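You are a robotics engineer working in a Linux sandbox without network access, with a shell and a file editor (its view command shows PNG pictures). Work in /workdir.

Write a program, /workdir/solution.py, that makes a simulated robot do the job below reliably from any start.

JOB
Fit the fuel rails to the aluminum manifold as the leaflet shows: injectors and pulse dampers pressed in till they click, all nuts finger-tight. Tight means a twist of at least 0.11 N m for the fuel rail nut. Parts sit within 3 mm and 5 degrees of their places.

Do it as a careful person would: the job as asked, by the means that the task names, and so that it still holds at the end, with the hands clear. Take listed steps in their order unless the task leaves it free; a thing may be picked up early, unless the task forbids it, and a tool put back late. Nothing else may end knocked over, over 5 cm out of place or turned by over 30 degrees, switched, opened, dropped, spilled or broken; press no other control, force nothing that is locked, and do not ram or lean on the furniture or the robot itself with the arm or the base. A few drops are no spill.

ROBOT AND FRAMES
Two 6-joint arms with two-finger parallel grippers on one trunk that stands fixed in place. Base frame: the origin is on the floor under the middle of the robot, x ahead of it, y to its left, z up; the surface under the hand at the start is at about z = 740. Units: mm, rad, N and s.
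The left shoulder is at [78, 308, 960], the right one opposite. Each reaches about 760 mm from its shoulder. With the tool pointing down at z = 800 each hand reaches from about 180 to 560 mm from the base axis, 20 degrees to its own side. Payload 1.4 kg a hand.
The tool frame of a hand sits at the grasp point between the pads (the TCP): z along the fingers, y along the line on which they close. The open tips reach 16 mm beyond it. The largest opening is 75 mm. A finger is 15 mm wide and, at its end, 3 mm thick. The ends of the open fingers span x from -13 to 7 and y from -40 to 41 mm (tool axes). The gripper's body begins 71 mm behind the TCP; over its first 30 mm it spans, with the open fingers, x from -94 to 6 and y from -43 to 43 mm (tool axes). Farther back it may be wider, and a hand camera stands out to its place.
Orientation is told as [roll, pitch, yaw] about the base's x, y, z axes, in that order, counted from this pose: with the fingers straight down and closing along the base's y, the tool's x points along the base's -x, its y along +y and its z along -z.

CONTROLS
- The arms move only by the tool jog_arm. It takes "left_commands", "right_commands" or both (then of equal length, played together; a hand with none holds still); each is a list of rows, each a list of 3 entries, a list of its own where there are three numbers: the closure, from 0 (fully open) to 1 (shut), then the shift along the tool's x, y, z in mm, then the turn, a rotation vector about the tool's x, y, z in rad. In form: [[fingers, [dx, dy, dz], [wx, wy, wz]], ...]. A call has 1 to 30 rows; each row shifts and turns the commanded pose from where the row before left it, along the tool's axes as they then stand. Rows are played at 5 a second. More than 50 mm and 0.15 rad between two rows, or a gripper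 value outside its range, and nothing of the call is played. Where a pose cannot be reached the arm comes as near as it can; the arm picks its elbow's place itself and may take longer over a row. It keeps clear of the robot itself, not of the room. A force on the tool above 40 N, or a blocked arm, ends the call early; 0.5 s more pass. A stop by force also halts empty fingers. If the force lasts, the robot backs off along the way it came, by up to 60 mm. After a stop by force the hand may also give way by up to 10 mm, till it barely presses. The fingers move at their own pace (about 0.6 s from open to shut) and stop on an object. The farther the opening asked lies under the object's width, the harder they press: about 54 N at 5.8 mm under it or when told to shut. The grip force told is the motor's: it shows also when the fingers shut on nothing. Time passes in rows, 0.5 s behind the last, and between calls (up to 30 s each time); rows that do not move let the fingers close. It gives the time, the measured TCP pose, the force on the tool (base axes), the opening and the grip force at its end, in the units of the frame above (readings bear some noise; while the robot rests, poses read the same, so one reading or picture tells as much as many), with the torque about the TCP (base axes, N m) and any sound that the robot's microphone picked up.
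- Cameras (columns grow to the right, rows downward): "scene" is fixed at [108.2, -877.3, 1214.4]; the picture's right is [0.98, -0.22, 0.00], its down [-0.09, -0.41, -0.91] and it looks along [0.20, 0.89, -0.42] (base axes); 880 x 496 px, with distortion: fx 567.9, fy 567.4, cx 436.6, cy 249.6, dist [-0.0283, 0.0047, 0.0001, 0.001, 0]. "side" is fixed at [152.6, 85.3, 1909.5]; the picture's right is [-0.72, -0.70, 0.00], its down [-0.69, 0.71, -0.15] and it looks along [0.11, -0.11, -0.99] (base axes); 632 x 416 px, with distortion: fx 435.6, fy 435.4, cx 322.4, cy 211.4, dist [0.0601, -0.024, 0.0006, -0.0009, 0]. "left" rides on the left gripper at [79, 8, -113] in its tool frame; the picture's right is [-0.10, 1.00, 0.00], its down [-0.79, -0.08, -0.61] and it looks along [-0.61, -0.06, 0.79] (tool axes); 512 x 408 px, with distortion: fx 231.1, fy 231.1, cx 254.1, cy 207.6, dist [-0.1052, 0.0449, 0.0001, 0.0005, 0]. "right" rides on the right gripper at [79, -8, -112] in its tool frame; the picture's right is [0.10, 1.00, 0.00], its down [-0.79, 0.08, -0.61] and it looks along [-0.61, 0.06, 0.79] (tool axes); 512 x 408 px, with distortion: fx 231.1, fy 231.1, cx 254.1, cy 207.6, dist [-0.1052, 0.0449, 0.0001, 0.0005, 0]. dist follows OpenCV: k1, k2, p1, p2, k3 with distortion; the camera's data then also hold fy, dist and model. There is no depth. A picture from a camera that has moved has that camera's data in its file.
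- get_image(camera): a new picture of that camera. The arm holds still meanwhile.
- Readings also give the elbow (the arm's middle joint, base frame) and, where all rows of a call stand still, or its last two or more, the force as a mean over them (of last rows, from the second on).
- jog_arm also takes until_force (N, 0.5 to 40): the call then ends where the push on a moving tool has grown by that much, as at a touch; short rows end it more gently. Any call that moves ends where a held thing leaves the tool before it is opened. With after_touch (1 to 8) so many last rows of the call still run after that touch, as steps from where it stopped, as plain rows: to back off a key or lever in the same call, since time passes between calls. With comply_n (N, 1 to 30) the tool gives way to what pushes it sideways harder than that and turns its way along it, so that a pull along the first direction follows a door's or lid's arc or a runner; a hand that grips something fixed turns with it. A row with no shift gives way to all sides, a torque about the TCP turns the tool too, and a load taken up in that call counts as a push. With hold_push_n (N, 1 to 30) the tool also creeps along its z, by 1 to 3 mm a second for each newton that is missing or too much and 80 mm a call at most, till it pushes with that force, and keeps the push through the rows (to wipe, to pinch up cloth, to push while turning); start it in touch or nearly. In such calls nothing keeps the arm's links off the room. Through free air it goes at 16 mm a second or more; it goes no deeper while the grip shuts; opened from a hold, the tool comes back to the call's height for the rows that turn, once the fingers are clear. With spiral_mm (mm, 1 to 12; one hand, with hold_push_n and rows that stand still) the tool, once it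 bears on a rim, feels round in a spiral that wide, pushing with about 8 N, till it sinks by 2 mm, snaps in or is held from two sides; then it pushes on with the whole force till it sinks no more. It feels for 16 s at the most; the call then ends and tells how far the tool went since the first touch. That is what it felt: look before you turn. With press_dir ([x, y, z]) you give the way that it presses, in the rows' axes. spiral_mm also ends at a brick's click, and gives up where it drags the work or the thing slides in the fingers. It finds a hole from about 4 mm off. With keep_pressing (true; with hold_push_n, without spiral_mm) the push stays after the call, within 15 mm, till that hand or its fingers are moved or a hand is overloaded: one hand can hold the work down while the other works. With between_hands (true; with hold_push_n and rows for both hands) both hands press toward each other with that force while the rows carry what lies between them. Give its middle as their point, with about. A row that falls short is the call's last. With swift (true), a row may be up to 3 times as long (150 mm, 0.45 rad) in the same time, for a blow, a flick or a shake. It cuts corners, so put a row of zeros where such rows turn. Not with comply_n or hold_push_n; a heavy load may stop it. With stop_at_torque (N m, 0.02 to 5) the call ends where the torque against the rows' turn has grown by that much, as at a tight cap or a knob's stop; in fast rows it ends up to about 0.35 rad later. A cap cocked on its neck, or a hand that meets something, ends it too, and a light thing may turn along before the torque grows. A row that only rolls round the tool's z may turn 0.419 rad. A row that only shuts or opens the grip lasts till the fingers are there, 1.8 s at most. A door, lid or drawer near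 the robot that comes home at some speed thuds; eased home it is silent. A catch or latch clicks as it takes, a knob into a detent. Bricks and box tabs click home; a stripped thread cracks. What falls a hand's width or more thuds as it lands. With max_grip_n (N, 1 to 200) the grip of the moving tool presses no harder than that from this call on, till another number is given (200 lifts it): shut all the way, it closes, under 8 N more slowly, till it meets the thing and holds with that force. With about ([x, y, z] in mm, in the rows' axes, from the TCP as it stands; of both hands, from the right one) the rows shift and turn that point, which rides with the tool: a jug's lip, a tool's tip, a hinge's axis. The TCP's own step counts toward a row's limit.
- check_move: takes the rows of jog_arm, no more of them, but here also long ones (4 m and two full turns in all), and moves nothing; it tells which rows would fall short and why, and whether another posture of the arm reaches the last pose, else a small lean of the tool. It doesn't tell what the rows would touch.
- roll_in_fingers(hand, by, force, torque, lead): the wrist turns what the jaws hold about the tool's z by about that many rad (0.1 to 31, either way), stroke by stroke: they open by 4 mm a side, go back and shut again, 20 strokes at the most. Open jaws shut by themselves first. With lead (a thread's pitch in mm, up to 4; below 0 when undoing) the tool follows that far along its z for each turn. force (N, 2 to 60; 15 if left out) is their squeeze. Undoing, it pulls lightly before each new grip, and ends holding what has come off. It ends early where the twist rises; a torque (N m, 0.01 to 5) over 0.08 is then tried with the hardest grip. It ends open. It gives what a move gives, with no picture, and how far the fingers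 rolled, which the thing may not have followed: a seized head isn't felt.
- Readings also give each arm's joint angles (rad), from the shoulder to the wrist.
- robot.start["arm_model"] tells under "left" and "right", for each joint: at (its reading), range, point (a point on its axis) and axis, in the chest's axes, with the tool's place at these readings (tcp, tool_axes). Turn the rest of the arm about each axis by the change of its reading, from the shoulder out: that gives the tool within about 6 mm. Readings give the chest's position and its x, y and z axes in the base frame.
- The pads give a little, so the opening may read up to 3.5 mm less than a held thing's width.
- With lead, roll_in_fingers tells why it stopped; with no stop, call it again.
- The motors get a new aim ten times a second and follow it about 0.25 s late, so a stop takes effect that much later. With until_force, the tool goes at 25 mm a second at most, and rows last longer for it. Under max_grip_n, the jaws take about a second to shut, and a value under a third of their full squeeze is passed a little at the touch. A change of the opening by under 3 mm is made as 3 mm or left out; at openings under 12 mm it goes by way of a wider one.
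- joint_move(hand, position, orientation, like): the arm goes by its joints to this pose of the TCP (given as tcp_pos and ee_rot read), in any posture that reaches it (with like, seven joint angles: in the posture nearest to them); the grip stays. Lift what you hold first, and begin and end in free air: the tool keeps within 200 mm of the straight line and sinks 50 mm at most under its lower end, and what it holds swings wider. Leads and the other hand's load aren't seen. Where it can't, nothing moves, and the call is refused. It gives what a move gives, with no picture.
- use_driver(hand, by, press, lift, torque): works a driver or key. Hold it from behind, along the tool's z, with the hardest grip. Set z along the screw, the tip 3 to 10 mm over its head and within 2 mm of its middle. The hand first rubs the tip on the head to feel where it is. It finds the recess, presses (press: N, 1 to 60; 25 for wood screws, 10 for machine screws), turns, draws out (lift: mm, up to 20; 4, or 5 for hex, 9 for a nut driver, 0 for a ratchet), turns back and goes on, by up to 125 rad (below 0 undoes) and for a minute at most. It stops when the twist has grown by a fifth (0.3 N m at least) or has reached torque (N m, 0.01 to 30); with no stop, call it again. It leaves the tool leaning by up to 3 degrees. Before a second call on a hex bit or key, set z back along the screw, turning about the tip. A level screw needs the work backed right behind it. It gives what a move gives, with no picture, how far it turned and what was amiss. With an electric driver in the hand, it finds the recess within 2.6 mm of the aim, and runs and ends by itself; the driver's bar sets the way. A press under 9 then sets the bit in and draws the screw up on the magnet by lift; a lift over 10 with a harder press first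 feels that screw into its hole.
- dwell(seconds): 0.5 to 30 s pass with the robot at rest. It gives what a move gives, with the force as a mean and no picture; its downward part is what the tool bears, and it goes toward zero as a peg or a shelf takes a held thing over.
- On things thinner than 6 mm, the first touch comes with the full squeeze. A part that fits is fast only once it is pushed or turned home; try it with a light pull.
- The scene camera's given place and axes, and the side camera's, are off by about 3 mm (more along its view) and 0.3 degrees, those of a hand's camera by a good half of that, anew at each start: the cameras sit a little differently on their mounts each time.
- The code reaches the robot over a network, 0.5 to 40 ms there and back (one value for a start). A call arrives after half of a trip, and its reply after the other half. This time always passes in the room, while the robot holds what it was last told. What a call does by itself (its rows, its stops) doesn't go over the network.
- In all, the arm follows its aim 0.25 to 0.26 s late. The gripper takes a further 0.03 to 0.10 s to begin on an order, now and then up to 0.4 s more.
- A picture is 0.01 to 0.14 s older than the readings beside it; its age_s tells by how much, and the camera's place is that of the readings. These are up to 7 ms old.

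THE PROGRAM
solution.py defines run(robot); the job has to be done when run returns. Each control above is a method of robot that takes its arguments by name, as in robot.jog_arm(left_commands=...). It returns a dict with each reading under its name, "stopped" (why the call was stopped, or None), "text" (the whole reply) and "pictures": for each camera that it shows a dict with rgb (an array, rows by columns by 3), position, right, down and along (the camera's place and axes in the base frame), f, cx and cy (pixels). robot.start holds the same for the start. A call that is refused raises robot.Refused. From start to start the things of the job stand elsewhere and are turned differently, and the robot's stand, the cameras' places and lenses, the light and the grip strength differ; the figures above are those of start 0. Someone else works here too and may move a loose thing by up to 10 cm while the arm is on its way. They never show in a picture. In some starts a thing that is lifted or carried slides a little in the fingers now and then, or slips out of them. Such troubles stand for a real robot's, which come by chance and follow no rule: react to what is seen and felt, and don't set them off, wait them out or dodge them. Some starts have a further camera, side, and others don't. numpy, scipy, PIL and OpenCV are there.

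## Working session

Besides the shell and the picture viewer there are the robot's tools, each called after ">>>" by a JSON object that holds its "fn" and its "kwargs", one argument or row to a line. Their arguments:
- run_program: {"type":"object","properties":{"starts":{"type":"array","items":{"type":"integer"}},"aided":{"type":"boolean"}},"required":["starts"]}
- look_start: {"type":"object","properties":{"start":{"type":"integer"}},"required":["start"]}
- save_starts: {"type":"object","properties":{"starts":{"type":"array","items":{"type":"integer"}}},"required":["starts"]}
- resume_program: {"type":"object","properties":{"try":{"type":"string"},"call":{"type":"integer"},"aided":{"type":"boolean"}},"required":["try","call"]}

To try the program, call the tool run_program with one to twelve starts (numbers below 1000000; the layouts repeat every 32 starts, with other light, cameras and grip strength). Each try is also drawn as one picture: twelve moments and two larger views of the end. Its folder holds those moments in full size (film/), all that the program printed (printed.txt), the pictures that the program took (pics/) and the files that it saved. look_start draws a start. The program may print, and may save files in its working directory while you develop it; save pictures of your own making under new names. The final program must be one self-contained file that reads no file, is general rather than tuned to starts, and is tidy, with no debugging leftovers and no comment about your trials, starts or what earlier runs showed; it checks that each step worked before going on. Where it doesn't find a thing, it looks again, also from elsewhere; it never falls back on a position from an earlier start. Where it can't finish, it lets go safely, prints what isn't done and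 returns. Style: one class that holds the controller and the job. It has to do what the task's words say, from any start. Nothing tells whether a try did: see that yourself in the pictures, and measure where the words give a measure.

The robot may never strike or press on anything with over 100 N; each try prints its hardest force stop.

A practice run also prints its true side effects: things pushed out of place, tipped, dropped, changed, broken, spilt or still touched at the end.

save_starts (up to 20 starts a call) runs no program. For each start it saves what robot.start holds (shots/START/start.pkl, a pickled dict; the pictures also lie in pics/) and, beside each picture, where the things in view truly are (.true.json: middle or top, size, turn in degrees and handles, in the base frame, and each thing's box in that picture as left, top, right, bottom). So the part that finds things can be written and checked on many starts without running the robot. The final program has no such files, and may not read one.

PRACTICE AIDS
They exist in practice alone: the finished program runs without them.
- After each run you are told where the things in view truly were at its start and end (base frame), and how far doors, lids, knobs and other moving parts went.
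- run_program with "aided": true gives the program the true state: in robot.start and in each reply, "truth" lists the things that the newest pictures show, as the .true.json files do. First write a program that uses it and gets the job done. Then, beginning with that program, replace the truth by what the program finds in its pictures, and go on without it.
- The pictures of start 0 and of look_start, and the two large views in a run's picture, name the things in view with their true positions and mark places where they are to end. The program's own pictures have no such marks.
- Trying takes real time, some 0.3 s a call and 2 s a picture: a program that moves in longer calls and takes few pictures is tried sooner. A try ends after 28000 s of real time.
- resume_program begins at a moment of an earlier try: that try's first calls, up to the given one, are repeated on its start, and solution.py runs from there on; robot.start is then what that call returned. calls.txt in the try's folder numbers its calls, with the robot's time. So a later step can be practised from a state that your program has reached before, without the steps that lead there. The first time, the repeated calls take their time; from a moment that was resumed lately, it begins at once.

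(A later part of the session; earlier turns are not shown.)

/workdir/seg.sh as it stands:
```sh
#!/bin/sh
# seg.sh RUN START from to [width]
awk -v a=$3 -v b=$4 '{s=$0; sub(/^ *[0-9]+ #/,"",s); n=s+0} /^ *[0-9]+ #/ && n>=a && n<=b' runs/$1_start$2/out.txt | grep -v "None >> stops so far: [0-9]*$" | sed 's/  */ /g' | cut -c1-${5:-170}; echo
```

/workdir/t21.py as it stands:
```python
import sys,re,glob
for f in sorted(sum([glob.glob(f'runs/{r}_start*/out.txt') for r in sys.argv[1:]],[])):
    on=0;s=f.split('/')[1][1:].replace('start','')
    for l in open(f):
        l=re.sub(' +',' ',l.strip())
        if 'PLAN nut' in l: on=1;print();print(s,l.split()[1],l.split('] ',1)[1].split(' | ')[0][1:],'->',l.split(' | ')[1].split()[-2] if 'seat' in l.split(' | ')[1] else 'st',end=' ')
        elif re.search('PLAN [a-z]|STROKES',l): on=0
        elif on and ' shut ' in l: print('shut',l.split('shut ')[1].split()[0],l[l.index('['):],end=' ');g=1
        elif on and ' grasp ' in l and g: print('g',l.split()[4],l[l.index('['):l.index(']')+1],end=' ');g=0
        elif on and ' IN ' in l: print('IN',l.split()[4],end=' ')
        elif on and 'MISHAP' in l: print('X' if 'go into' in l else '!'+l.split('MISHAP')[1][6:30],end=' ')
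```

>>> {"fn": "run_program", "kwargs": {
  "starts": [0,4,5,9,14,27,8,11,16,22,29,31],
  "aided": true
}}

```text
start 0: the program ran to its end; ended at 544 s after 259 calls; force stops 0; side effects: none; picture: runs/036_start0/film.png
truly, at the start (base frame, mm): rail spacer middle [225.0, -273.0, 758.0], turned 24.0 degrees; rail spacer middle [182.0, -139.0, 758.0], turned -68.0 degrees; rail spacer middle [273.0, -24.0, 758.0], turned 93.0 degrees; rail spacer middle [511.0, -248.0, 758.0], turned 125.0 degrees; fuel rail middle [210.0, 196.0, 761.0], turned -94.0 degrees; fuel rail middle [230.0, -103.0, 761.0], turned -90.0 degrees; fuel injector middle [480.0, 485.0, 749.0], turned -16.0 degrees; fuel injector middle [571.0, 298.0, 749.0], turned 160.0 degrees; fuel injector middle [303.0, 241.0, 749.0], turned 75.0 degrees; fuel injector middle [385.0, 305.0, 780.0], turned -90.0 degrees; fuel injector middle [278.0, 370.0, 749.0], turned -32.0 degrees; fuel injector middle [370.0, 472.0, 749.0], turned -8.0 degrees; fuel rail nut middle [280.0, -394.0, 745.0], turned -89.0 degrees; fuel rail nut middle [319.0, -246.0, 761.0], turned -76.0 degrees; fuel rail nut middle [314.0, -395.0, 745.0], turned -66.0 degrees; fuel rail nut middle [337.0, -125.0, 745.0], turned -96.0 degrees
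truly, at the end (base frame, mm): rail spacer middle [225.0, -273.0, 758.0], turned 24.0 degrees; rail spacer middle [182.0, -139.0, 758.0], turned -68.0 degrees; rail spacer middle [273.0, -24.0, 758.0], turned 93.0 degrees; rail spacer middle [511.0, -248.0, 758.0], turned 125.0 degrees; fuel rail middle [210.0, 196.0, 761.0], turned -94.0 degrees; fuel rail middle [230.0, -103.0, 761.0], turned -90.0 degrees; fuel injector middle [480.0, 485.0, 749.0], turned -16.0 degrees; fuel injector middle [571.0, 298.0, 749.0], turned 160.0 degrees; fuel injector middle [303.0, 241.0, 749.0], turned 75.0 degrees; fuel injector middle [385.0, 305.0, 780.0], turned -90.0 degrees; fuel injector middle [278.0, 370.0, 749.0], turned -32.0 degrees; fuel injector middle [370.0, 472.0, 749.0], turned -8.0 degrees; fuel rail nut middle [489.0, 95.0, 855.0], turned -122.0 degrees; fuel rail nut middle [489.0, 5.0, 854.0], turned -111.0 degrees; fuel rail nut middle [309.0, 5.0, 854.0], turned -123.0 degrees; fuel rail nut middle [309.0, 95.0, 854.0], turned -33.0 degrees

start 4: the program ran to its end; ended at 423 s after 203 calls; force stops 0; side effects: none; picture: runs/036_start4/film.png
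truly, at the start (base frame, mm): rail spacer middle [657.0, 89.0, 758.0], turned 173.0 degrees; rail spacer middle [714.0, 10.0, 758.0], turned 146.0 degrees; rail spacer middle [340.0, -354.0, 758.0], turned 174.0 degrees; rail spacer middle [493.0, -421.0, 758.0], turned -68.0 degrees; fuel rail middle [303.0, 221.0, 761.0], turned -95.0 degrees; fuel rail middle [301.0, -66.0, 761.0], turned -87.0 degrees; fuel injector middle [646.0, 294.0, 749.0], turned 160.0 degrees; fuel injector middle [585.0, 483.0, 749.0], turned 99.0 degrees; fuel injector middle [380.0, 252.0, 749.0], turned -164.0 degrees; fuel injector middle [471.0, 450.0, 749.0], turned -115.0 degrees; fuel injector middle [636.0, 404.0, 749.0], turned 141.0 degrees; fuel injector middle [316.0, 416.0, 749.0], turned -81.0 degrees; fuel rail nut middle [360.0, -269.0, 745.0], turned 130.0 degrees; fuel rail nut middle [433.0, -224.0, 761.0], turned -77.0 degrees; fuel rail nut middle [531.0, -158.0, 761.0], turned 129.0 degrees; fuel rail nut middle [410.0, -406.0, 745.0], turned -73.0 degrees
truly, at the end (base frame, mm): rail spacer middle [657.0, 89.0, 758.0], turned 173.0 degrees; rail spacer middle [714.0, 10.0, 758.0], turned 146.0 degrees; rail spacer middle [340.0, -354.0, 758.0], turned 174.0 degrees; rail spacer middle [493.0, -421.0, 758.0], turned -68.0 degrees; fuel rail middle [303.0, 221.0, 761.0], turned -95.0 degrees; fuel rail middle [301.0, -66.0, 761.0], turned -87.0 degrees; fuel injector middle [646.0, 294.0, 749.0], turned 160.0 degrees; fuel injector middle [585.0, 483.0, 749.0], turned 99.0 degrees; fuel injector middle [380.0, 252.0, 749.0], turned -164.0 degrees; fuel injector middle [471.0, 450.0, 749.0], turned -115.0 degrees; fuel injector middle [636.0, 404.0, 749.0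], turned 141.0 degrees; fuel injector middle [316.0, 416.0, 749.0], turned -81.0 degrees; fuel rail nut middle [410.0, 95.0, 854.0], turned 92.0 degrees; fuel rail nut middle [590.0, 94.0, 854.0], turned -69.0 degrees; fuel rail nut middle [590.0, 4.0, 855.0], turned 97.0 degrees; fuel rail nut middle [410.0, 5.0, 855.0], turned 62.0 degrees

start 5: the program ran to its end; ended at 409 s after 215 calls; force stops 0; side effects: none; picture: runs/036_start5/film.png
truly, at the start (base frame, mm): rail spacer middle [689.0, -125.0, 758.0], turned 161.0 degrees; rail spacer middle [431.0, -86.0, 758.0], turned 138.0 degrees; rail spacer middle [581.0, -155.0, 758.0], turned 91.0 degrees; rail spacer middle [469.0, -346.0, 758.0], turned 152.0 degrees; fuel rail middle [280.0, 247.0, 761.0], turned -90.0 degrees; fuel rail middle [267.0, -61.0, 761.0], turned -87.0 degrees; fuel injector middle [222.0, 188.0, 749.0], turned 166.0 degrees; fuel injector middle [267.0, 512.0, 749.0], turned 69.0 degrees; fuel injector middle [308.0, 420.0, 749.0], turned -52.0 degrees; fuel injector middle [603.0, 326.0, 749.0], turned -49.0 degrees; fuel injector middle [596.0, 455.0, 749.0], turned -97.0 degrees; fuel injector middle [316.0, 332.0, 749.0], turned 159.0 degrees; fuel rail nut middle [570.0, -284.0, 745.0], turned -103.0 degrees; fuel rail nut middle [383.0, -174.0, 761.0], turned -77.0 degrees; fuel rail nut middle [458.0, -229.0, 761.0], turned -91.0 degrees; fuel rail nut middle [402.0, -343.0, 745.0], turned -46.0 degrees
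truly, at the end (base frame, mm): rail spacer middle [689.0, -125.0, 758.0], turned 161.0 degrees; rail spacer middle [431.0, -86.0, 758.0], turned 138.0 degrees; rail spacer middle [581.0, -155.0, 758.0], turned 91.0 degrees; rail spacer middle [469.0, -346.0, 758.0], turned 152.0 degrees; fuel rail middle [280.0, 247.0, 761.0], turned -90.0 degrees; fuel rail middle [267.0, -61.0, 761.0], turned -87.0 degrees; fuel injector middle [222.0, 188.0, 749.0], turned 166.0 degrees; fuel injector middle [267.0, 512.0, 749.0], turned 69.0 degrees; fuel injector middle [308.0, 420.0, 749.0], turned -52.0 degrees; fuel injector middle [603.0, 326.0, 749.0], turned -49.0 degrees; fuel injector middle [596.0, 455.0, 749.0], turned -97.0 degrees; fuel injector middle [316.0, 332.0, 749.0], turned 159.0 degrees; fuel rail nut middle [360.0, 144.0, 854.0], turned -173.0 degrees; fuel rail nut middle [540.0, 55.0, 854.0], turned -168.0 degrees; fuel rail nut middle [540.0, 145.0, 854.0], turned -97.0 degrees; fuel rail nut middle [360.0, 54.0, 854.0], turned -62.0 degrees

start 9: the program ran to its end; ended at 1482 s after 775 calls; force stops 0; side effects: none; picture: runs/036_start9/film.png
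truly, at the start (base frame, mm): rail spacer middle [440.0, -119.0, 758.0], turned -156.0 degrees; rail spacer middle [690.0, -328.0, 758.0], turned 166.0 degrees; rail spacer middle [360.0, -246.0, 758.0], turned 18.0 degrees; rail spacer middle [411.0, -434.0, 758.0], turned -158.0 degrees; fuel rail middle [383.0, 210.0, 761.0], turned -84.0 degrees; fuel rail middle [368.0, -73.0, 761.0], turned 95.0 degrees; fuel injector middle [633.0, 239.0, 749.0], turned 86.0 degrees; fuel injector middle [394.0, 400.0, 749.0], turned -63.0 degrees; fuel injector middle [704.0, 454.0, 749.0], turned 44.0 degrees; fuel injector middle [477.0, 474.0, 749.0], turned -148.0 degrees; fuel injector middle [662.0, 307.0, 749.0], turned -164.0 degrees; fuel injector middle [590.0, 502.0, 749.0], turned -66.0 degrees; fuel rail nut middle [449.0, -154.0, 761.0], turned -10.0 degrees; fuel rail nut middle [483.0, -224.0, 761.0], turned -77.0 degrees; fuel rail nut middle [445.0, -192.0, 761.0], turned -70.0 degrees; fuel rail nut middle [683.0, -162.0, 745.0], turned -124.0 degrees
truly, at the end (base frame, mm): rail spacer middle [440.0, -119.0, 758.0], turned -156.0 degrees; rail spacer middle [690.0, -328.0, 758.0], turned 166.0 degrees; rail spacer middle [360.0, -246.0, 758.0], turned 18.0 degrees; rail spacer middle [411.0, -434.0, 758.0], turned -158.0 degrees; fuel rail middle [383.0, 210.0, 761.0], turned -84.0 degrees; fuel rail middle [368.0, -73.0, 761.0], turned 95.0 degrees; fuel injector middle [633.0, 239.0, 749.0], turned 86.0 degrees; fuel injector middle [394.0, 400.0, 749.0], turned -63.0 degrees; fuel injector middle [704.0, 454.0, 749.0], turned 44.0 degrees; fuel injector middle [477.0, 474.0, 749.0], turned -148.0 degrees; fuel injector middle [662.0, 307.0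, 749.0], turned -164.0 degrees; fuel injector middle [590.0, 502.0, 749.0], turned -66.0 degrees; fuel rail nut middle [640.0, 95.0, 855.0], turned -80.0 degrees; fuel rail nut middle [491.0, -243.0, 747.0], turned -92.0 degrees; fuel rail nut middle [640.0, 5.0, 855.0], turned -83.0 degrees; fuel rail nut middle [460.0, 5.0, 854.0], turned -158.0 degrees

start 14: the program ran to its end; ended at 444 s after 227 calls; force stops 0; side effects: none; picture: runs/036_start14/film.png
truly, at the start (base frame, mm): rail spacer middle [469.0, -76.0, 758.0], turned -105.0 degrees; rail spacer middle [565.0, -371.0, 758.0], turned 180.0 degrees; rail spacer middle [403.0, -211.0, 758.0], turned -30.0 degrees; rail spacer middle [529.0, -333.0, 758.0], turned 80.0 degrees; fuel rail middle [364.0, 389.0, 761.0], turned -80.0 degrees; fuel rail middle [380.0, -53.0, 761.0], turned -90.0 degrees; fuel injector middle [477.0, 295.0, 749.0], turned 77.0 degrees; fuel injector middle [350.0, 126.0, 749.0], turned 179.0 degrees; fuel injector middle [372.0, 210.0, 749.0], turned -11.0 degrees; fuel injector middle [685.0, 136.0, 749.0], turned -135.0 degrees; fuel injector middle [569.0, 510.0, 749.0], turned 64.0 degrees; fuel injector middle [706.0, 246.0, 749.0], turned 17.0 degrees; fuel rail nut middle [695.0, -211.0, 745.0], turned -156.0 degrees; fuel rail nut middle [483.0, -174.0, 761.0], turned -77.0 degrees; fuel rail nut middle [550.0, -102.0, 761.0], turned 41.0 degrees; fuel rail nut middle [613.0, -315.0, 745.0], turned 169.0 degrees
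truly, at the end (base frame, mm): rail spacer middle [469.0, -76.0, 758.0], turned -105.0 degrees; rail spacer middle [565.0, -371.0, 758.0], turned 180.0 degrees; rail spacer middle [403.0, -211.0, 758.0], turned -30.0 degrees; rail spacer middle [529.0, -333.0, 758.0], turned 80.0 degrees; fuel rail middle [364.0, 389.0, 761.0], turned -80.0 degrees; fuel rail middle [380.0, -53.0, 761.0], turned -90.0 degrees; fuel injector middle [477.0, 295.0, 749.0], turned 77.0 degrees; fuel injector middle [350.0, 126.0, 749.0], turned 179.0 degrees; fuel injector middle [372.0, 210.0, 749.0], turned -11.0 degrees; fuel injector middle [685.0, 136.0, 749.0], turned -135.0 degrees; fuel injector middle [569.0, 510.0, 749.0], turned 64.0 degrees; fuel injector middle [706.0, 246.0, 749.0], turned 17.0 degrees; fuel rail nut middle [459.0, 146.0, 855.0], turned -115.0 degrees; fuel rail nut middle [639.0, 55.0, 855.0], turned -140.0 degrees; fuel rail nut middle [639.0, 145.0, 855.0], turned 59.0 degrees; fuel rail nut middle [459.0, 56.0, 854.0], turned 84.0 degrees

start 27: the program ran to its end; ended at 483 s after 236 calls; force stops 0; side effects: none; picture: runs/036_start27/film.png
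truly, at the start (base frame, mm): rail spacer middle [242.0, -311.0, 758.0], turned 113.0 degrees; rail spacer middle [353.0, -436.0, 758.0], turned -96.0 degrees; rail spacer middle [437.0, -486.0, 758.0], turned 18.0 degrees; rail spacer middle [634.0, -266.0, 758.0], turned -162.0 degrees; fuel rail middle [258.0, 274.0, 761.0], turned 106.0 degrees; fuel rail middle [249.0, -105.0, 761.0], turned -91.0 degrees; fuel injector middle [552.0, 363.0, 749.0], turned -167.0 degrees; fuel injector middle [604.0, 32.0, 749.0], turned 9.0 degrees; fuel injector middle [416.0, 192.0, 749.0], turned 40.0 degrees; fuel injector middle [369.0, 268.0, 780.0], turned -66.0 degrees; fuel injector middle [562.0, 281.0, 749.0], turned 44.0 degrees; fuel injector middle [588.0, 201.0, 749.0], turned 37.0 degrees; fuel rail nut middle [593.0, -388.0, 745.0], turned -173.0 degrees; fuel rail nut middle [384.0, -261.0, 761.0], turned -79.0 degrees; fuel rail nut middle [537.0, -262.0, 748.0], turned -91.0 degrees; fuel rail nut middle [484.0, -208.0, 761.0], turned 156.0 degrees
truly, at the end (base frame, mm): rail spacer middle [242.0, -311.0, 758.0], turned 113.0 degrees; rail spacer middle [353.0, -436.0, 758.0], turned -96.0 degrees; rail spacer middle [437.0, -486.0, 758.0], turned 18.0 degrees; rail spacer middle [634.0, -266.0, 758.0], turned -162.0 degrees; fuel rail middle [258.0, 274.0, 761.0], turned 106.0 degrees; fuel rail middle [249.0, -105.0, 761.0], turned -91.0 degrees; fuel injector middle [552.0, 363.0, 749.0], turned -167.0 degrees; fuel injector middle [604.0, 32.0, 749.0], turned 9.0 degrees; fuel injector middle [416.0, 192.0, 749.0], turned 40.0 degrees; fuel injector middle [369.0, 268.0, 780.0], turned -66.0 degrees; fuel injector middle [562.0, 281.0, 749.0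], turned 44.0 degrees; fuel injector middle [588.0, 201.0, 749.0], turned 37.0 degrees; fuel rail nut middle [540.0, 45.0, 855.0], turned 152.0 degrees; fuel rail nut middle [540.0, -45.0, 854.0], turned -48.0 degrees; fuel rail nut middle [359.0, 45.0, 807.0], turned 91.0 degrees; pulse damper middle [553.0, -308.0, 755.0], turned -93.0 degrees

start 8: the program ran to its end; ended at 1270 s after 656 calls; force stops 0; side effects: none; picture: runs/036_start8/film.png
truly, at the start (base frame, mm): rail spacer middle [330.0, -226.0, 758.0], turned 159.0 degrees; rail spacer middle [700.0, -286.0, 758.0], turned 68.0 degrees; rail spacer middle [751.0, -386.0, 758.0], turned 62.0 degrees; rail spacer middle [624.0, -555.0, 758.0], turned -1.0 degrees; fuel rail middle [367.0, 59.0, 761.0], turned 95.0 degrees; fuel rail middle [385.0, -221.0, 761.0], turned -93.0 degrees; fuel injector middle [709.0, 66.0, 749.0], turned 16.0 degrees; fuel injector middle [467.0, 79.0, 749.0], turned -135.0 degrees; fuel injector middle [386.0, 259.0, 749.0], turned 140.0 degrees; fuel injector middle [544.0, 341.0, 749.0], turned 84.0 degrees; fuel injector middle [690.0, -66.0, 749.0], turned -111.0 degrees; fuel injector middle [628.0, 78.0, 749.0], turned -8.0 degrees; fuel rail nut middle [329.0, -147.0, 745.0], turned -90.0 degrees; fuel rail nut middle [495.0, -393.0, 761.0], turned -76.0 degrees; fuel rail nut middle [606.0, -282.0, 745.0], turned 149.0 degrees; fuel rail nut middle [456.0, -454.0, 761.0], turned 105.0 degrees
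truly, at the end (base frame, mm): rail spacer middle [330.0, -226.0, 758.0], turned 159.0 degrees; rail spacer middle [700.0, -286.0, 758.0], turned 68.0 degrees; rail spacer middle [751.0, -386.0, 758.0], turned 62.0 degrees; rail spacer middle [624.0, -555.0, 758.0], turned -1.0 degrees; fuel rail middle [367.0, 59.0, 761.0], turned 95.0 degrees; fuel rail middle [385.0, -221.0, 761.0], turned -93.0 degrees; fuel injector middle [709.0, 66.0, 749.0], turned 16.0 degrees; fuel injector middle [467.0, 79.0, 749.0], turned -135.0 degrees; fuel injector middle [386.0, 259.0, 749.0], turned 140.0 degrees; fuel injector middle [544.0, 341.0, 749.0], turned 84.0 degrees; fuel injector middle [690.0, -66.0, 749.0], turned -111.0 degrees; fuel injector middle [628.0, 78.0, 749.0], turned -8.0 degrees; fuel rail nut middle [460.0, -145.0, 854.0], turned 117.0 degrees; fuel rail nut middle [640.0, -55.0, 855.0], turned 157.0 degrees; fuel rail nut middle [640.0, -145.0, 855.0], turned 167.0 degrees; pulse damper middle [478.0, -281.0, 754.0], turned -167.0 degrees

start 11: the program ran to its end; ended at 365 s after 179 calls; force stops 0; side effects: none; picture: runs/036_start11/film.png
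truly, at the start (base frame, mm): rail spacer middle [620.0, -410.0, 758.0], turned 18.0 degrees; rail spacer middle [679.0, -160.0, 758.0], turned -66.0 degrees; rail spacer middle [612.0, -346.0, 758.0], turned 118.0 degrees; rail spacer middle [633.0, -98.0, 758.0], turned -172.0 degrees; fuel rail middle [318.0, 43.0, 761.0], turned 75.0 degrees; fuel rail middle [295.0, -411.0, 761.0], turned -88.0 degrees; fuel injector middle [429.0, 282.0, 749.0], turned -132.0 degrees; fuel injector middle [657.0, 238.0, 749.0], turned -99.0 degrees; fuel injector middle [533.0, 76.0, 749.0], turned -106.0 degrees; fuel injector middle [628.0, 115.0, 749.0], turned -124.0 degrees; fuel injector middle [559.0, 323.0, 749.0], turned 34.0 degrees; fuel injector middle [428.0, 88.0, 749.0], turned 36.0 degrees; fuel rail nut middle [368.0, -478.0, 745.0], turned -158.0 degrees; fuel rail nut middle [433.0, -374.0, 761.0], turned -77.0 degrees; fuel rail nut middle [436.0, -463.0, 761.0], turned -1.0 degrees; fuel rail nut middle [375.0, -389.0, 745.0], turned -167.0 degrees
truly, at the end (base frame, mm): rail spacer middle [620.0, -410.0, 758.0], turned 18.0 degrees; rail spacer middle [679.0, -160.0, 758.0], turned -66.0 degrees; rail spacer middle [612.0, -346.0, 758.0], turned 118.0 degrees; rail spacer middle [633.0, -98.0, 758.0], turned -172.0 degrees; fuel rail middle [318.0, 43.0, 761.0], turned 75.0 degrees; fuel rail middle [295.0, -411.0, 761.0], turned -88.0 degrees; fuel injector middle [429.0, 282.0, 749.0], turned -132.0 degrees; fuel injector middle [657.0, 238.0, 749.0], turned -99.0 degrees; fuel injector middle [533.0, 76.0, 749.0], turned -106.0 degrees; fuel injector middle [628.0, 115.0, 749.0], turned -124.0 degrees; fuel injector middle [559.0, 323.0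, 749.0], turned 34.0 degrees; fuel injector middle [428.0, 88.0, 749.0], turned 36.0 degrees; fuel rail nut middle [410.0, -55.0, 854.0], turned -109.0 degrees; fuel rail nut middle [590.0, -55.0, 855.0], turned -128.0 degrees; fuel rail nut middle [590.0, -145.0, 854.0], turned -77.0 degrees; fuel rail nut middle [410.0, -145.0, 854.0], turned 157.0 degrees

start 16: the program ran to its end; ended at 752 s after 382 calls; force stops 0; side effects: none; picture: runs/036_start16/film.png
truly, at the start (base frame, mm): rail spacer middle [280.0, -15.0, 758.0], turned 85.0 degrees; rail spacer middle [557.0, -454.0, 758.0], turned -77.0 degrees; rail spacer middle [612.0, -199.0, 758.0], turned 57.0 degrees; rail spacer middle [555.0, -185.0, 758.0], turned 21.0 degrees; fuel rail middle [310.0, 142.0, 761.0], turned -82.0 degrees; fuel rail middle [339.0, -161.0, 761.0], turned -88.0 degrees; fuel injector middle [393.0, 398.0, 749.0], turned 56.0 degrees; fuel injector middle [308.0, 329.0, 749.0], turned 100.0 degrees; fuel injector middle [686.0, 358.0, 749.0], turned 30.0 degrees; fuel injector middle [536.0, 201.0, 749.0], turned 75.0 degrees; fuel injector middle [526.0, 419.0, 749.0], turned 176.0 degrees; fuel injector middle [627.0, 227.0, 749.0], turned 176.0 degrees; fuel rail nut middle [414.0, -414.0, 747.0], turned 95.0 degrees; fuel rail nut middle [433.0, -274.0, 761.0], turned -77.0 degrees; fuel rail nut middle [361.0, -397.0, 745.0], turned 118.0 degrees; fuel rail nut middle [603.0, -317.0, 745.0], turned 81.0 degrees
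truly, at the end (base frame, mm): rail spacer middle [280.0, -15.0, 758.0], turned 85.0 degrees; rail spacer middle [557.0, -454.0, 758.0], turned -77.0 degrees; rail spacer middle [612.0, -199.0, 758.0], turned 57.0 degrees; rail spacer middle [555.0, -185.0, 758.0], turned 21.0 degrees; fuel rail middle [310.0, 143.0, 761.0], turned -82.0 degrees; fuel rail middle [339.0, -161.0, 761.0], turned -88.0 degrees; fuel injector middle [393.0, 398.0, 749.0], turned 56.0 degrees; fuel injector middle [308.0, 329.0, 749.0], turned 100.0 degrees; fuel injector middle [686.0, 358.0, 749.0], turned 30.0 degrees; fuel injector middle [536.0, 201.0, 749.0], turned 75.0 degrees; fuel injector middle [526.0, 419.0, 749.0], turned 176.0 degrees; fuel injector middle [627.0, 227.0, 749.0], turned 176.0 degrees; fuel rail nut middle [410.0, 44.0, 854.0], turned 92.0 degrees; fuel rail nut middle [590.0, -45.0, 855.0], turned -23.0 degrees; fuel rail nut middle [590.0, 45.0, 855.0], turned 107.0 degrees; fuel rail nut middle [410.0, -46.0, 854.0], turned -13.0 degrees

start 22: the program ran to its end; ended at 1398 s after 677 calls; force stops 0; side effects: none; picture: runs/036_start22/film.png
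truly, at the start (base frame, mm): rail spacer middle [420.0, -385.0, 758.0], turned -22.0 degrees; rail spacer middle [542.0, -30.0, 758.0], turned 137.0 degrees; rail spacer middle [411.0, -348.0, 758.0], turned 76.0 degrees; rail spacer middle [311.0, -341.0, 758.0], turned 33.0 degrees; fuel rail middle [253.0, 181.0, 761.0], turned 90.0 degrees; fuel rail middle [206.0, -123.0, 761.0], turned -88.0 degrees; fuel injector middle [523.0, 380.0, 749.0], turned 102.0 degrees; fuel injector middle [450.0, 565.0, 749.0], turned -3.0 degrees; fuel injector middle [544.0, 309.0, 749.0], turned 62.0 degrees; fuel injector middle [556.0, 156.0, 749.0], turned -38.0 degrees; fuel injector middle [206.0, 528.0, 749.0], turned 148.0 degrees; fuel injector middle [237.0, 364.0, 749.0], turned -164.0 degrees; fuel rail nut middle [193.0, 64.0, 745.0], turned 150.0 degrees; fuel rail nut middle [333.0, -174.0, 761.0], turned -77.0 degrees; fuel rail nut middle [530.0, -105.0, 745.0], turned 125.0 degrees; pulse damper middle [539.0, 14.0, 754.0], turned 89.0 degrees
truly, at the end (base frame, mm): rail spacer middle [420.0, -385.0, 758.0], turned -22.0 degrees; rail spacer middle [542.0, -30.0, 758.0], turned 137.0 degrees; rail spacer middle [411.0, -348.0, 758.0], turned 76.0 degrees; rail spacer middle [311.0, -341.0, 758.0], turned 33.0 degrees; fuel rail middle [253.0, 181.0, 761.0], turned 90.0 degrees; fuel rail middle [206.0, -123.0, 761.0], turned -88.0 degrees; fuel injector middle [523.0, 380.0, 749.0], turned 102.0 degrees; fuel injector middle [450.0, 565.0, 749.0], turned -3.0 degrees; fuel injector middle [544.0, 309.0, 749.0], turned 62.0 degrees; fuel injector middle [556.0, 156.0, 749.0], turned -38.0 degrees; fuel injector middle [206.0, 528.0, 749.0], turned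 148.0 degrees; fuel injector middle [237.0, 364.0, 749.0], turned -164.0 degrees; fuel rail nut middle [310.0, 55.0, 854.0], turned -24.0 degrees; fuel rail nut middle [490.0, 56.0, 854.0], turned -46.0 degrees; fuel rail nut middle [489.0, 146.0, 855.0], turned 119.0 degrees; pulse damper middle [539.0, 14.0, 754.0], turned 89.0 degrees

start 29: the program ran to its end; ended at 573 s after 277 calls; force stops 0; side effects: none; picture: runs/036_start29/film.png
truly, at the start (base frame, mm): rail spacer middle [319.0, -310.0, 758.0], turned 38.0 degrees; rail spacer middle [643.0, -367.0, 758.0], turned 128.0 degrees; rail spacer middle [407.0, -394.0, 758.0], turned -140.0 degrees; rail spacer middle [702.0, -80.0, 758.0], turned -45.0 degrees; fuel rail middle [296.0, 244.0, 761.0], turned 88.0 degrees; fuel rail middle [327.0, -123.0, 761.0], turned -96.0 degrees; fuel injector middle [553.0, 465.0, 749.0], turned 76.0 degrees; fuel injector middle [316.0, 437.0, 749.0], turned 142.0 degrees; fuel injector middle [675.0, 311.0, 749.0], turned -108.0 degrees; fuel injector middle [749.0, 246.0, 749.0], turned 38.0 degrees; fuel injector middle [447.0, 238.0, 749.0], turned -100.0 degrees; fuel injector middle [371.0, 298.0, 749.0], turned -44.0 degrees; fuel rail nut middle [330.0, 78.0, 745.0], turned -50.0 degrees; fuel rail nut middle [433.0, -224.0, 761.0], turned -77.0 degrees; fuel rail nut middle [462.0, -136.0, 745.0], turned 83.0 degrees; fuel rail nut middle [355.0, -318.0, 745.0], turned 133.0 degrees
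truly, at the end (base frame, mm): rail spacer middle [319.0, -310.0, 758.0], turned 38.0 degrees; rail spacer middle [643.0, -367.0, 758.0], turned 128.0 degrees; rail spacer middle [407.0, -394.0, 758.0], turned -140.0 degrees; rail spacer middle [702.0, -80.0, 758.0], turned -45.0 degrees; fuel rail middle [296.0, 244.0, 761.0], turned 88.0 degrees; fuel rail middle [327.0, -123.0, 761.0], turned -96.0 degrees; fuel injector middle [553.0, 465.0, 749.0], turned 76.0 degrees; fuel injector middle [316.0, 437.0, 749.0], turned 142.0 degrees; fuel injector middle [675.0, 311.0, 749.0], turned -108.0 degrees; fuel injector middle [749.0, 246.0, 749.0], turned 38.0 degrees; fuel injector middle [447.0, 238.0, 749.0], turned -100.0 degrees; fuel injector middle [371.0, 298.0, 749.0], turned -44.0 degrees; fuel rail nut middle [410.0, 95.0, 854.0], turned -73.0 degrees; fuel rail nut middle [590.0, 5.0, 855.0], turned -139.0 degrees; fuel rail nut middle [410.0, 5.0, 855.0], turned 102.0 degrees; fuel rail nut middle [590.0, 95.0, 855.0], turned 111.0 degrees

start 31: the program ran to its end; ended at 459 s after 228 calls; force stops 0; side effects: none; picture: runs/036_start31/film.png
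truly, at the start (base frame, mm): rail spacer middle [711.0, -140.0, 758.0], turned 165.0 degrees; rail spacer middle [382.0, 171.0, 758.0], turned 151.0 degrees; rail spacer middle [611.0, -356.0, 758.0], turned 10.0 degrees; rail spacer middle [547.0, -82.0, 758.0], turned -70.0 degrees; fuel rail middle [351.0, 347.0, 761.0], turned -89.0 degrees; fuel rail middle [380.0, -53.0, 761.0], turned -90.0 degrees; fuel injector middle [518.0, 550.0, 749.0], turned 116.0 degrees; fuel injector middle [677.0, 177.0, 749.0], turned 148.0 degrees; fuel injector middle [676.0, 329.0, 749.0], turned -74.0 degrees; fuel injector middle [423.0, 492.0, 749.0], turned 43.0 degrees; fuel injector middle [454.0, 295.0, 749.0], turned 20.0 degrees; fuel injector middle [424.0, 373.0, 749.0], turned -24.0 degrees; fuel rail nut middle [323.0, 136.0, 745.0], turned 120.0 degrees; fuel rail nut middle [481.0, -195.0, 761.0], turned -72.0 degrees; fuel rail nut middle [474.0, -164.0, 761.0], turned -74.0 degrees; fuel rail nut middle [333.0, -4.0, 745.0], turned -156.0 degrees
truly, at the end (base frame, mm): rail spacer middle [711.0, -140.0, 758.0], turned 165.0 degrees; rail spacer middle [382.0, 171.0, 758.0], turned 151.0 degrees; rail spacer middle [611.0, -356.0, 758.0], turned 10.0 degrees; rail spacer middle [547.0, -82.0, 758.0], turned -70.0 degrees; fuel rail middle [351.0, 347.0, 761.0], turned -89.0 degrees; fuel rail middle [380.0, -53.0, 761.0], turned -90.0 degrees; fuel injector middle [518.0, 550.0, 749.0], turned 116.0 degrees; fuel injector middle [677.0, 177.0, 749.0], turned 148.0 degrees; fuel injector middle [676.0, 329.0, 749.0], turned -74.0 degrees; fuel injector middle [423.0, 492.0, 749.0], turned 43.0 degrees; fuel injector middle [454.0, 295.0, 749.0],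 turned 20.0 degrees; fuel injector middle [424.0, 373.0, 749.0], turned -24.0 degrees; fuel rail nut middle [640.0, 54.0, 855.0], turned 135.0 degrees; fuel rail nut middle [460.0, 145.0, 854.0], turned -103.0 degrees; fuel rail nut middle [460.0, 55.0, 854.0], turned -109.0 degrees; fuel rail nut middle [640.0, 144.0, 854.0], turned 177.0 degrees
```

```bash
cd /workdir; for d in runs/036_start*; do echo "== $d"; grep -E "TRUE|aside| IN |MISHAP" $d/out.txt | sed -E 's/ +/ /g; s/^ ?[0-9]+ //' | awk '/TRUE 1/{printf "\n%s M%s", $1, substr($0,index($0,"["),index($0,"est")-index($0,"["))} /TRUE 2/{printf " S%s", substr($0,index($0,"["),index($0,"blind")-index($0,"["))} / IN /{printf " IN%s",$4} /MISHAP/{printf " !%s", substr($0,index($0,"MISHAP")+7,28)}' | cut -c1-190 | head -14; echo; done | grep -v "^$"
```

```text
== runs/036_start0
#111 M[-0.21 0.33 -0.2 ] tilt 1  IN1 !fetch the part isn't where i
#136 M[1.49 0.28 0.07] tilt 2  S[-0.33 -0.01 0.28] tilt 2 est [0.18 0.94]  IN1
#161 M[ 0.34 0.5 -0.99] tilt 1  IN1 !fetch no part is within reac
#248 M[ 2.24 -0.44 -0.05] tilt 1  IN1
== runs/036_start11
 !fetch the part isn't where i !fetch the part isn't where i
#96 M[ 1.71 0.26 -1.75] tilt 1  S[-0.31 0.98 -0.36] tilt 1 est [-6.48 0.11]  IN1
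#121 M[1.7 0.49 0.09] tilt 1  S[-0.45 0.83 -0.67] tilt 0 est [-1.31 0.45]  IN1
#147 M[ 0.46 -0.46 0.2 ] tilt 7  IN1
#168 M[ 0.54 -0.43 -0.71] tilt 1  IN1
== runs/036_start14
#98 M[ 2.85 -0.13 0.45] tilt 3  S[ 3.48 -0.22 2.1 ] tilt 3 est [3.87 0.14]  IN1
#126 M[ 2.8 -0.57 -0.21] tilt 1  IN1
#149 M[ 0.67 -0.74 -0.67] tilt 1  S[-1.41 -2.56 -0.24] tilt 1 est [ 0.68 -0.49]  IN1
#177 M[ 1.44 -0.53 -0.25] tilt 1  S[ 0.28 -1.53 0.65] tilt 1 est [-4.38 0.7 ]  !deliver the part doesn't go 
#214 M[-2.3 -0.92 0.68] tilt 6  S[-0.12 -0.82 1.24] tilt 6 est [ 0.5 -0.67]  IN1
== runs/036_start16
#108 M[ 1.34 0. -0.25] tilt 0  S[-1.17 -0.71 -0.8 ] tilt 1 est [-0.05 0.74]  IN1
#135 M[ 1.14 0.81 -0.24] tilt 1  S[-0.58 0.49 0.01] tilt 1 est [-4.27 0.61]  !deliver the part sits too fa
#141 M[ 0.19 0.99 -0.38] tilt 4 
#160 M[ 0.5 -0.01 0.31] tilt 1  IN1
#183 M[0.98 0.46 0.25] tilt 1  S[ 0.06 -1.01 0.98] tilt 1 est [2.06 0.12]  IN1 !fetch the part isn't where i
#212 M[ 5.88 0.07 -3.06] tilt 99  S[ 3.53 0.79 -3.66] tilt 99 est [-2.62 0.72]  !deliver the part doesn't go 
#252 M[ 5.3 -0.41 -3.33] tilt 102  S[1.47 1.35 1.7 ] tilt 102 est [5.66 0.66]  !deliver the part doesn't go 
#295 M[-0.21 0.01 0.38] tilt 96  S[-0.6 1.85 -0.42] tilt 96 est [-3.11 0.75]  !deliver the part doesn't go 
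#358 M[-0.09 -0.21 0.5 ] tilt 17  !travel out of reach IN2
== runs/036_start22
#109 M[ 0.52 -0.09 -0.92] tilt 1  IN1 !fetch the part isn't where i
#149 M[-4.17 0.14 1.19] tilt 1  S[-3.52 -0.11 0.85] tilt 1 est [1.34 0.12]  !deliver the part doesn't go 
#188 M[-4.71 0.71 0.61] tilt 0  S[-2.14 1.46 -0.74] tilt 0 est [-2.61 -0.01]  IN1 !fetch no part is within reac
#280 M[-0.56 0.21 -0.76] tilt 1  IN1 !fetch no part is within reac !fetch no part is within reac !fetch no part is within reac
== runs/036_start27
#102 M[-1. 0.38 0.46] tilt 1  S[0.18 0.25 0.3 ] tilt 0 est [-0.63 0.1 ]  IN1
#129 M[-2.1 0.75 0.51] tilt 0  S[-0.08 -0.24 0.09] tilt 0 est [-0.66 0.34]  IN1
#154 M[ 0.91 -0.02 -0.08] tilt 3  IN1 !fetch the fingers don't get 
#186 M[-2.42 1.16 -0.13] tilt 94 
#204 M[-1.39 1.24 2.29] tilt 99 
#220 M[ 0.46 -0.02 0.21] tilt 174  S[-0.99 -1.76 2.03] tilt 174 est [3.5 0.01]  IN1 !deliver out of reach
== runs/036_start29
#98 M[ 1.47 -0.21 -0.89] tilt 0  S[-0.64 0.72 -0.43] tilt 0 est [0.69 0.24]  IN1
#122 M[ 4.9 0.83 -0.2 ] tilt 2  S[ 2.81 0.63 -0.17] tilt 2 est [-0.35 0.43]  !deliver the part doesn't go 
#160 M[ 4.46 0.35 -0.07] tilt 2  S[ 1.92 1.44 -1.19] tilt 2 est [3.98 0.18]  IN2
#195 M[ 0.29 -0.47 0.53] tilt 1  IN1 !fetch no part is within reac
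#266 M[0.72 0.63 0.92] tilt 1  IN1
== runs/036_start31
#92 M[3.92 0.8 0. ] tilt 2  IN1
#112 M[1.19 0.44 0.21] tilt 0  IN1 !fetch no part is within reac
#186 M[-0.97 0.46 0.51] tilt 1  IN1
#210 M[-1.24 0.26 0.95] tilt 1  IN2
== runs/036_start4
#106 M[ 1.95 0.01 -0.03] tilt 2  IN2
#138 M[3.15 2.93 0.01] tilt 0  IN1
#161 M[-0.15 0.01 -0.68] tilt 1  IN1 !fetch the part isn't where i
#188 M[-1.11 -0.29 0.9 ] tilt 0  S[-0.82 0.92 -0.29] tilt 1 est [-0.66 0.02]  IN1
== runs/036_start5
#104 M[ 0.74 0.72 -0.33] tilt 2  IN1
#127 M[-0.1 0.11 0.75] tilt 0  IN1 !fetch the part has left the 
#168 M[ 0.9 -0.24 0.61] tilt 2  IN1
#191 M[ 2.05 -0.87 0.21] tilt 1  S[-0.42 -1.44 -1.16] tilt 1 est [ 1.84 -0.62]  IN2
== runs/036_start8
 !fetch the part has left the 
#113 M[ 1.23 0.19 -0.73] tilt 1  S[-0.93 1.37 -1.8 ] tilt 1 est [ 0.87 -0.22]  IN1
#139 M[-7.28 0.1 2.43] tilt 1  S[-7.3 -1.35 4.3 ] tilt 0 est [1.34 0.16]  !deliver the part doesn't go 
#178 M[-7.19 0.23 1.62] tilt 1  S[-4.37 1.49 1.05] tilt 1 est [-0.53 0.06]  !deliver the part doesn't go 
#216 M[-6.74 0.07 1.8 ] tilt 0  S[-5.25 1.38 1.25] tilt 0 est [2.2 0.22]  !deliver the part doesn't go 
#274 M[-3.2 0. 0.52] tilt 1  S[-2. -0.48 -0.01] tilt 1 est [-0.07 -0.4 ]  IN2 !fetch no part is within reac
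#350 M[-0.75 -0.53 0.77] tilt 4  IN1 !fetch no part is within reac !fetch no part is within reac !fetch no part is within reac
== runs/036_start9
#96 M[ 1.23 0.58 -0.06] tilt 1  IN1
#122 M[0.3 0.05 0.27] tilt 1  IN1 !fetch the part isn't where i
#158 M[-1.71 -0.54 0.62] tilt 0  S[-1.5 -2.22 0.24] tilt 1 est [-0.96 -0.01]  IN1 !fetch no part is within reac !fetch no part is within reac !fetch no part is within reac !fetch no part is 
```

```bash
cd /workdir; for x in "22 149" "8 139" "29 122" "14 98" "14 149" "9 158"; do set -- $x; sh seg.sh 036 $1 $(($2-1)) $(($2+5)) 130 | grep -E "anchor|grasp|aside"; echo; done; ls runs/036_start22/sight*
```

```text
 312 #149 anchor 0.76 362 [-0.59 0.98 -0.31 0.07 0.24 0.21]
 312 #149 grasp 0 0.69 29 [0.16 0.02 0.02] [-0.05 -1.2 0.08]
 316 #151 aside 58 [-0.49 0.56 0.67] 0.71 0.73
 320 #152 anchor 0.79 419 [-0.49 -0.25 -0. 0.01 0.15 0.01]
 320 #152 grasp 7 0.53 46 [ 0.81 -0.05 -1.46] [0.03 0.05 0.09]

 282 #139 anchor 0.76 335 [ 1.01 1.43 0.45 0.09 -0. 0.11]
 282 #139 grasp 7 0.4 28 [ 0.35 -0.01 0.05] [ 0.05 -0.57 -0.06]
 288 #141 aside 15 [-0.25 0.86 0.44] 0.6 0.67
 294 #142 anchor 0.68 600 [-0.28 -0.12 0.4 0.06 -0.1 -0.15]
 294 #142 grasp 7 0.29 40 [ 0.28 0.05 -0.32] [-0.04 -0.77 0. ]

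 253 #122 anchor 0.8 304 [ 0.82 -1.29 0.44 -0.14 0.14 -0.02]
 253 #122 grasp 0 0.66 32 [-0.04 -0.15 0.17] [ 0.34 0.4 -0.16]
 259 #124 aside 51 [-0.73 0.55 0.4 ] 0.71 0.67
 263 #125 anchor 0.82 609 [-0.19 -0.06 -0.17 -0.01 0.09 0.1 ]
 263 #125 grasp 7 0.51 44 [-0.3 -0.07 0.85] [ 0.16 -1.51 -0.07]

 203 #98 anchor 0.76 217 [-0.07 0.26 0.14 0.03 -0. 0.13]
 203 #98 grasp 0 0.57 29 [0.43 0.21 0.01] [-0.11 -0.88 -0.1 ]
 211 #101 aside 1 [ 0.08 -0.89 0.45] 0.52 0.4
 218 #102 anchor 0.68 555 [ 0.6 -0.96 0.03 0.07 0. 0.13]
 218 #102 grasp 7 0.48 39 [ 0.71 0.12 -0.88] [-0.05 -2.87 -0.07]

 293 #149 anchor 0.74 578 [ 0.01 0.54 -0.18 0.19 0.13 -0.01]
 293 #149 grasp 7 0.45 39 [ 0.2 -0.05 0.31] [ 0.11 -0.23 -0.04]
 302 #152 aside 112 [-0.14 0.62 0.77] 0.78 1.0
 309 #154 anchor 0.82 405 [-1.6 -1.24 0.12 -0.12 0.03 -0.22]
 309 #154 grasp 7 0.48 64 [-0.66 -0.04 1.39] [ 0.03 -0.82 0.08]

 309 #158 anchor 0.79 533 [-1.18 1.11 0.24 0.07 -0.14 0.02]
 309 #158 grasp 7 0.49 36 [ 0.2 0.06 -0.04] [-0.15 0.26 0. ]
 318 #161 aside 111 [-0.06 0.59 0.8 ] 0.76 1.0
 326 #163 anchor 0.89 412 [ 0.02 -1.08 0.15 -0.11 0. -0.13]
 326 #163 grasp 7 0.47 66 [ 0.44 -0.21 -1.22] [0.17 1.09 0.05]

runs/036_start22/sight109.pkl
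runs/036_start22/sight149.pkl
runs/036_start22/sight151.pkl
runs/036_start22/sight188.pkl
runs/036_start22/sight190.pkl
runs/036_start22/sight280.pkl
```

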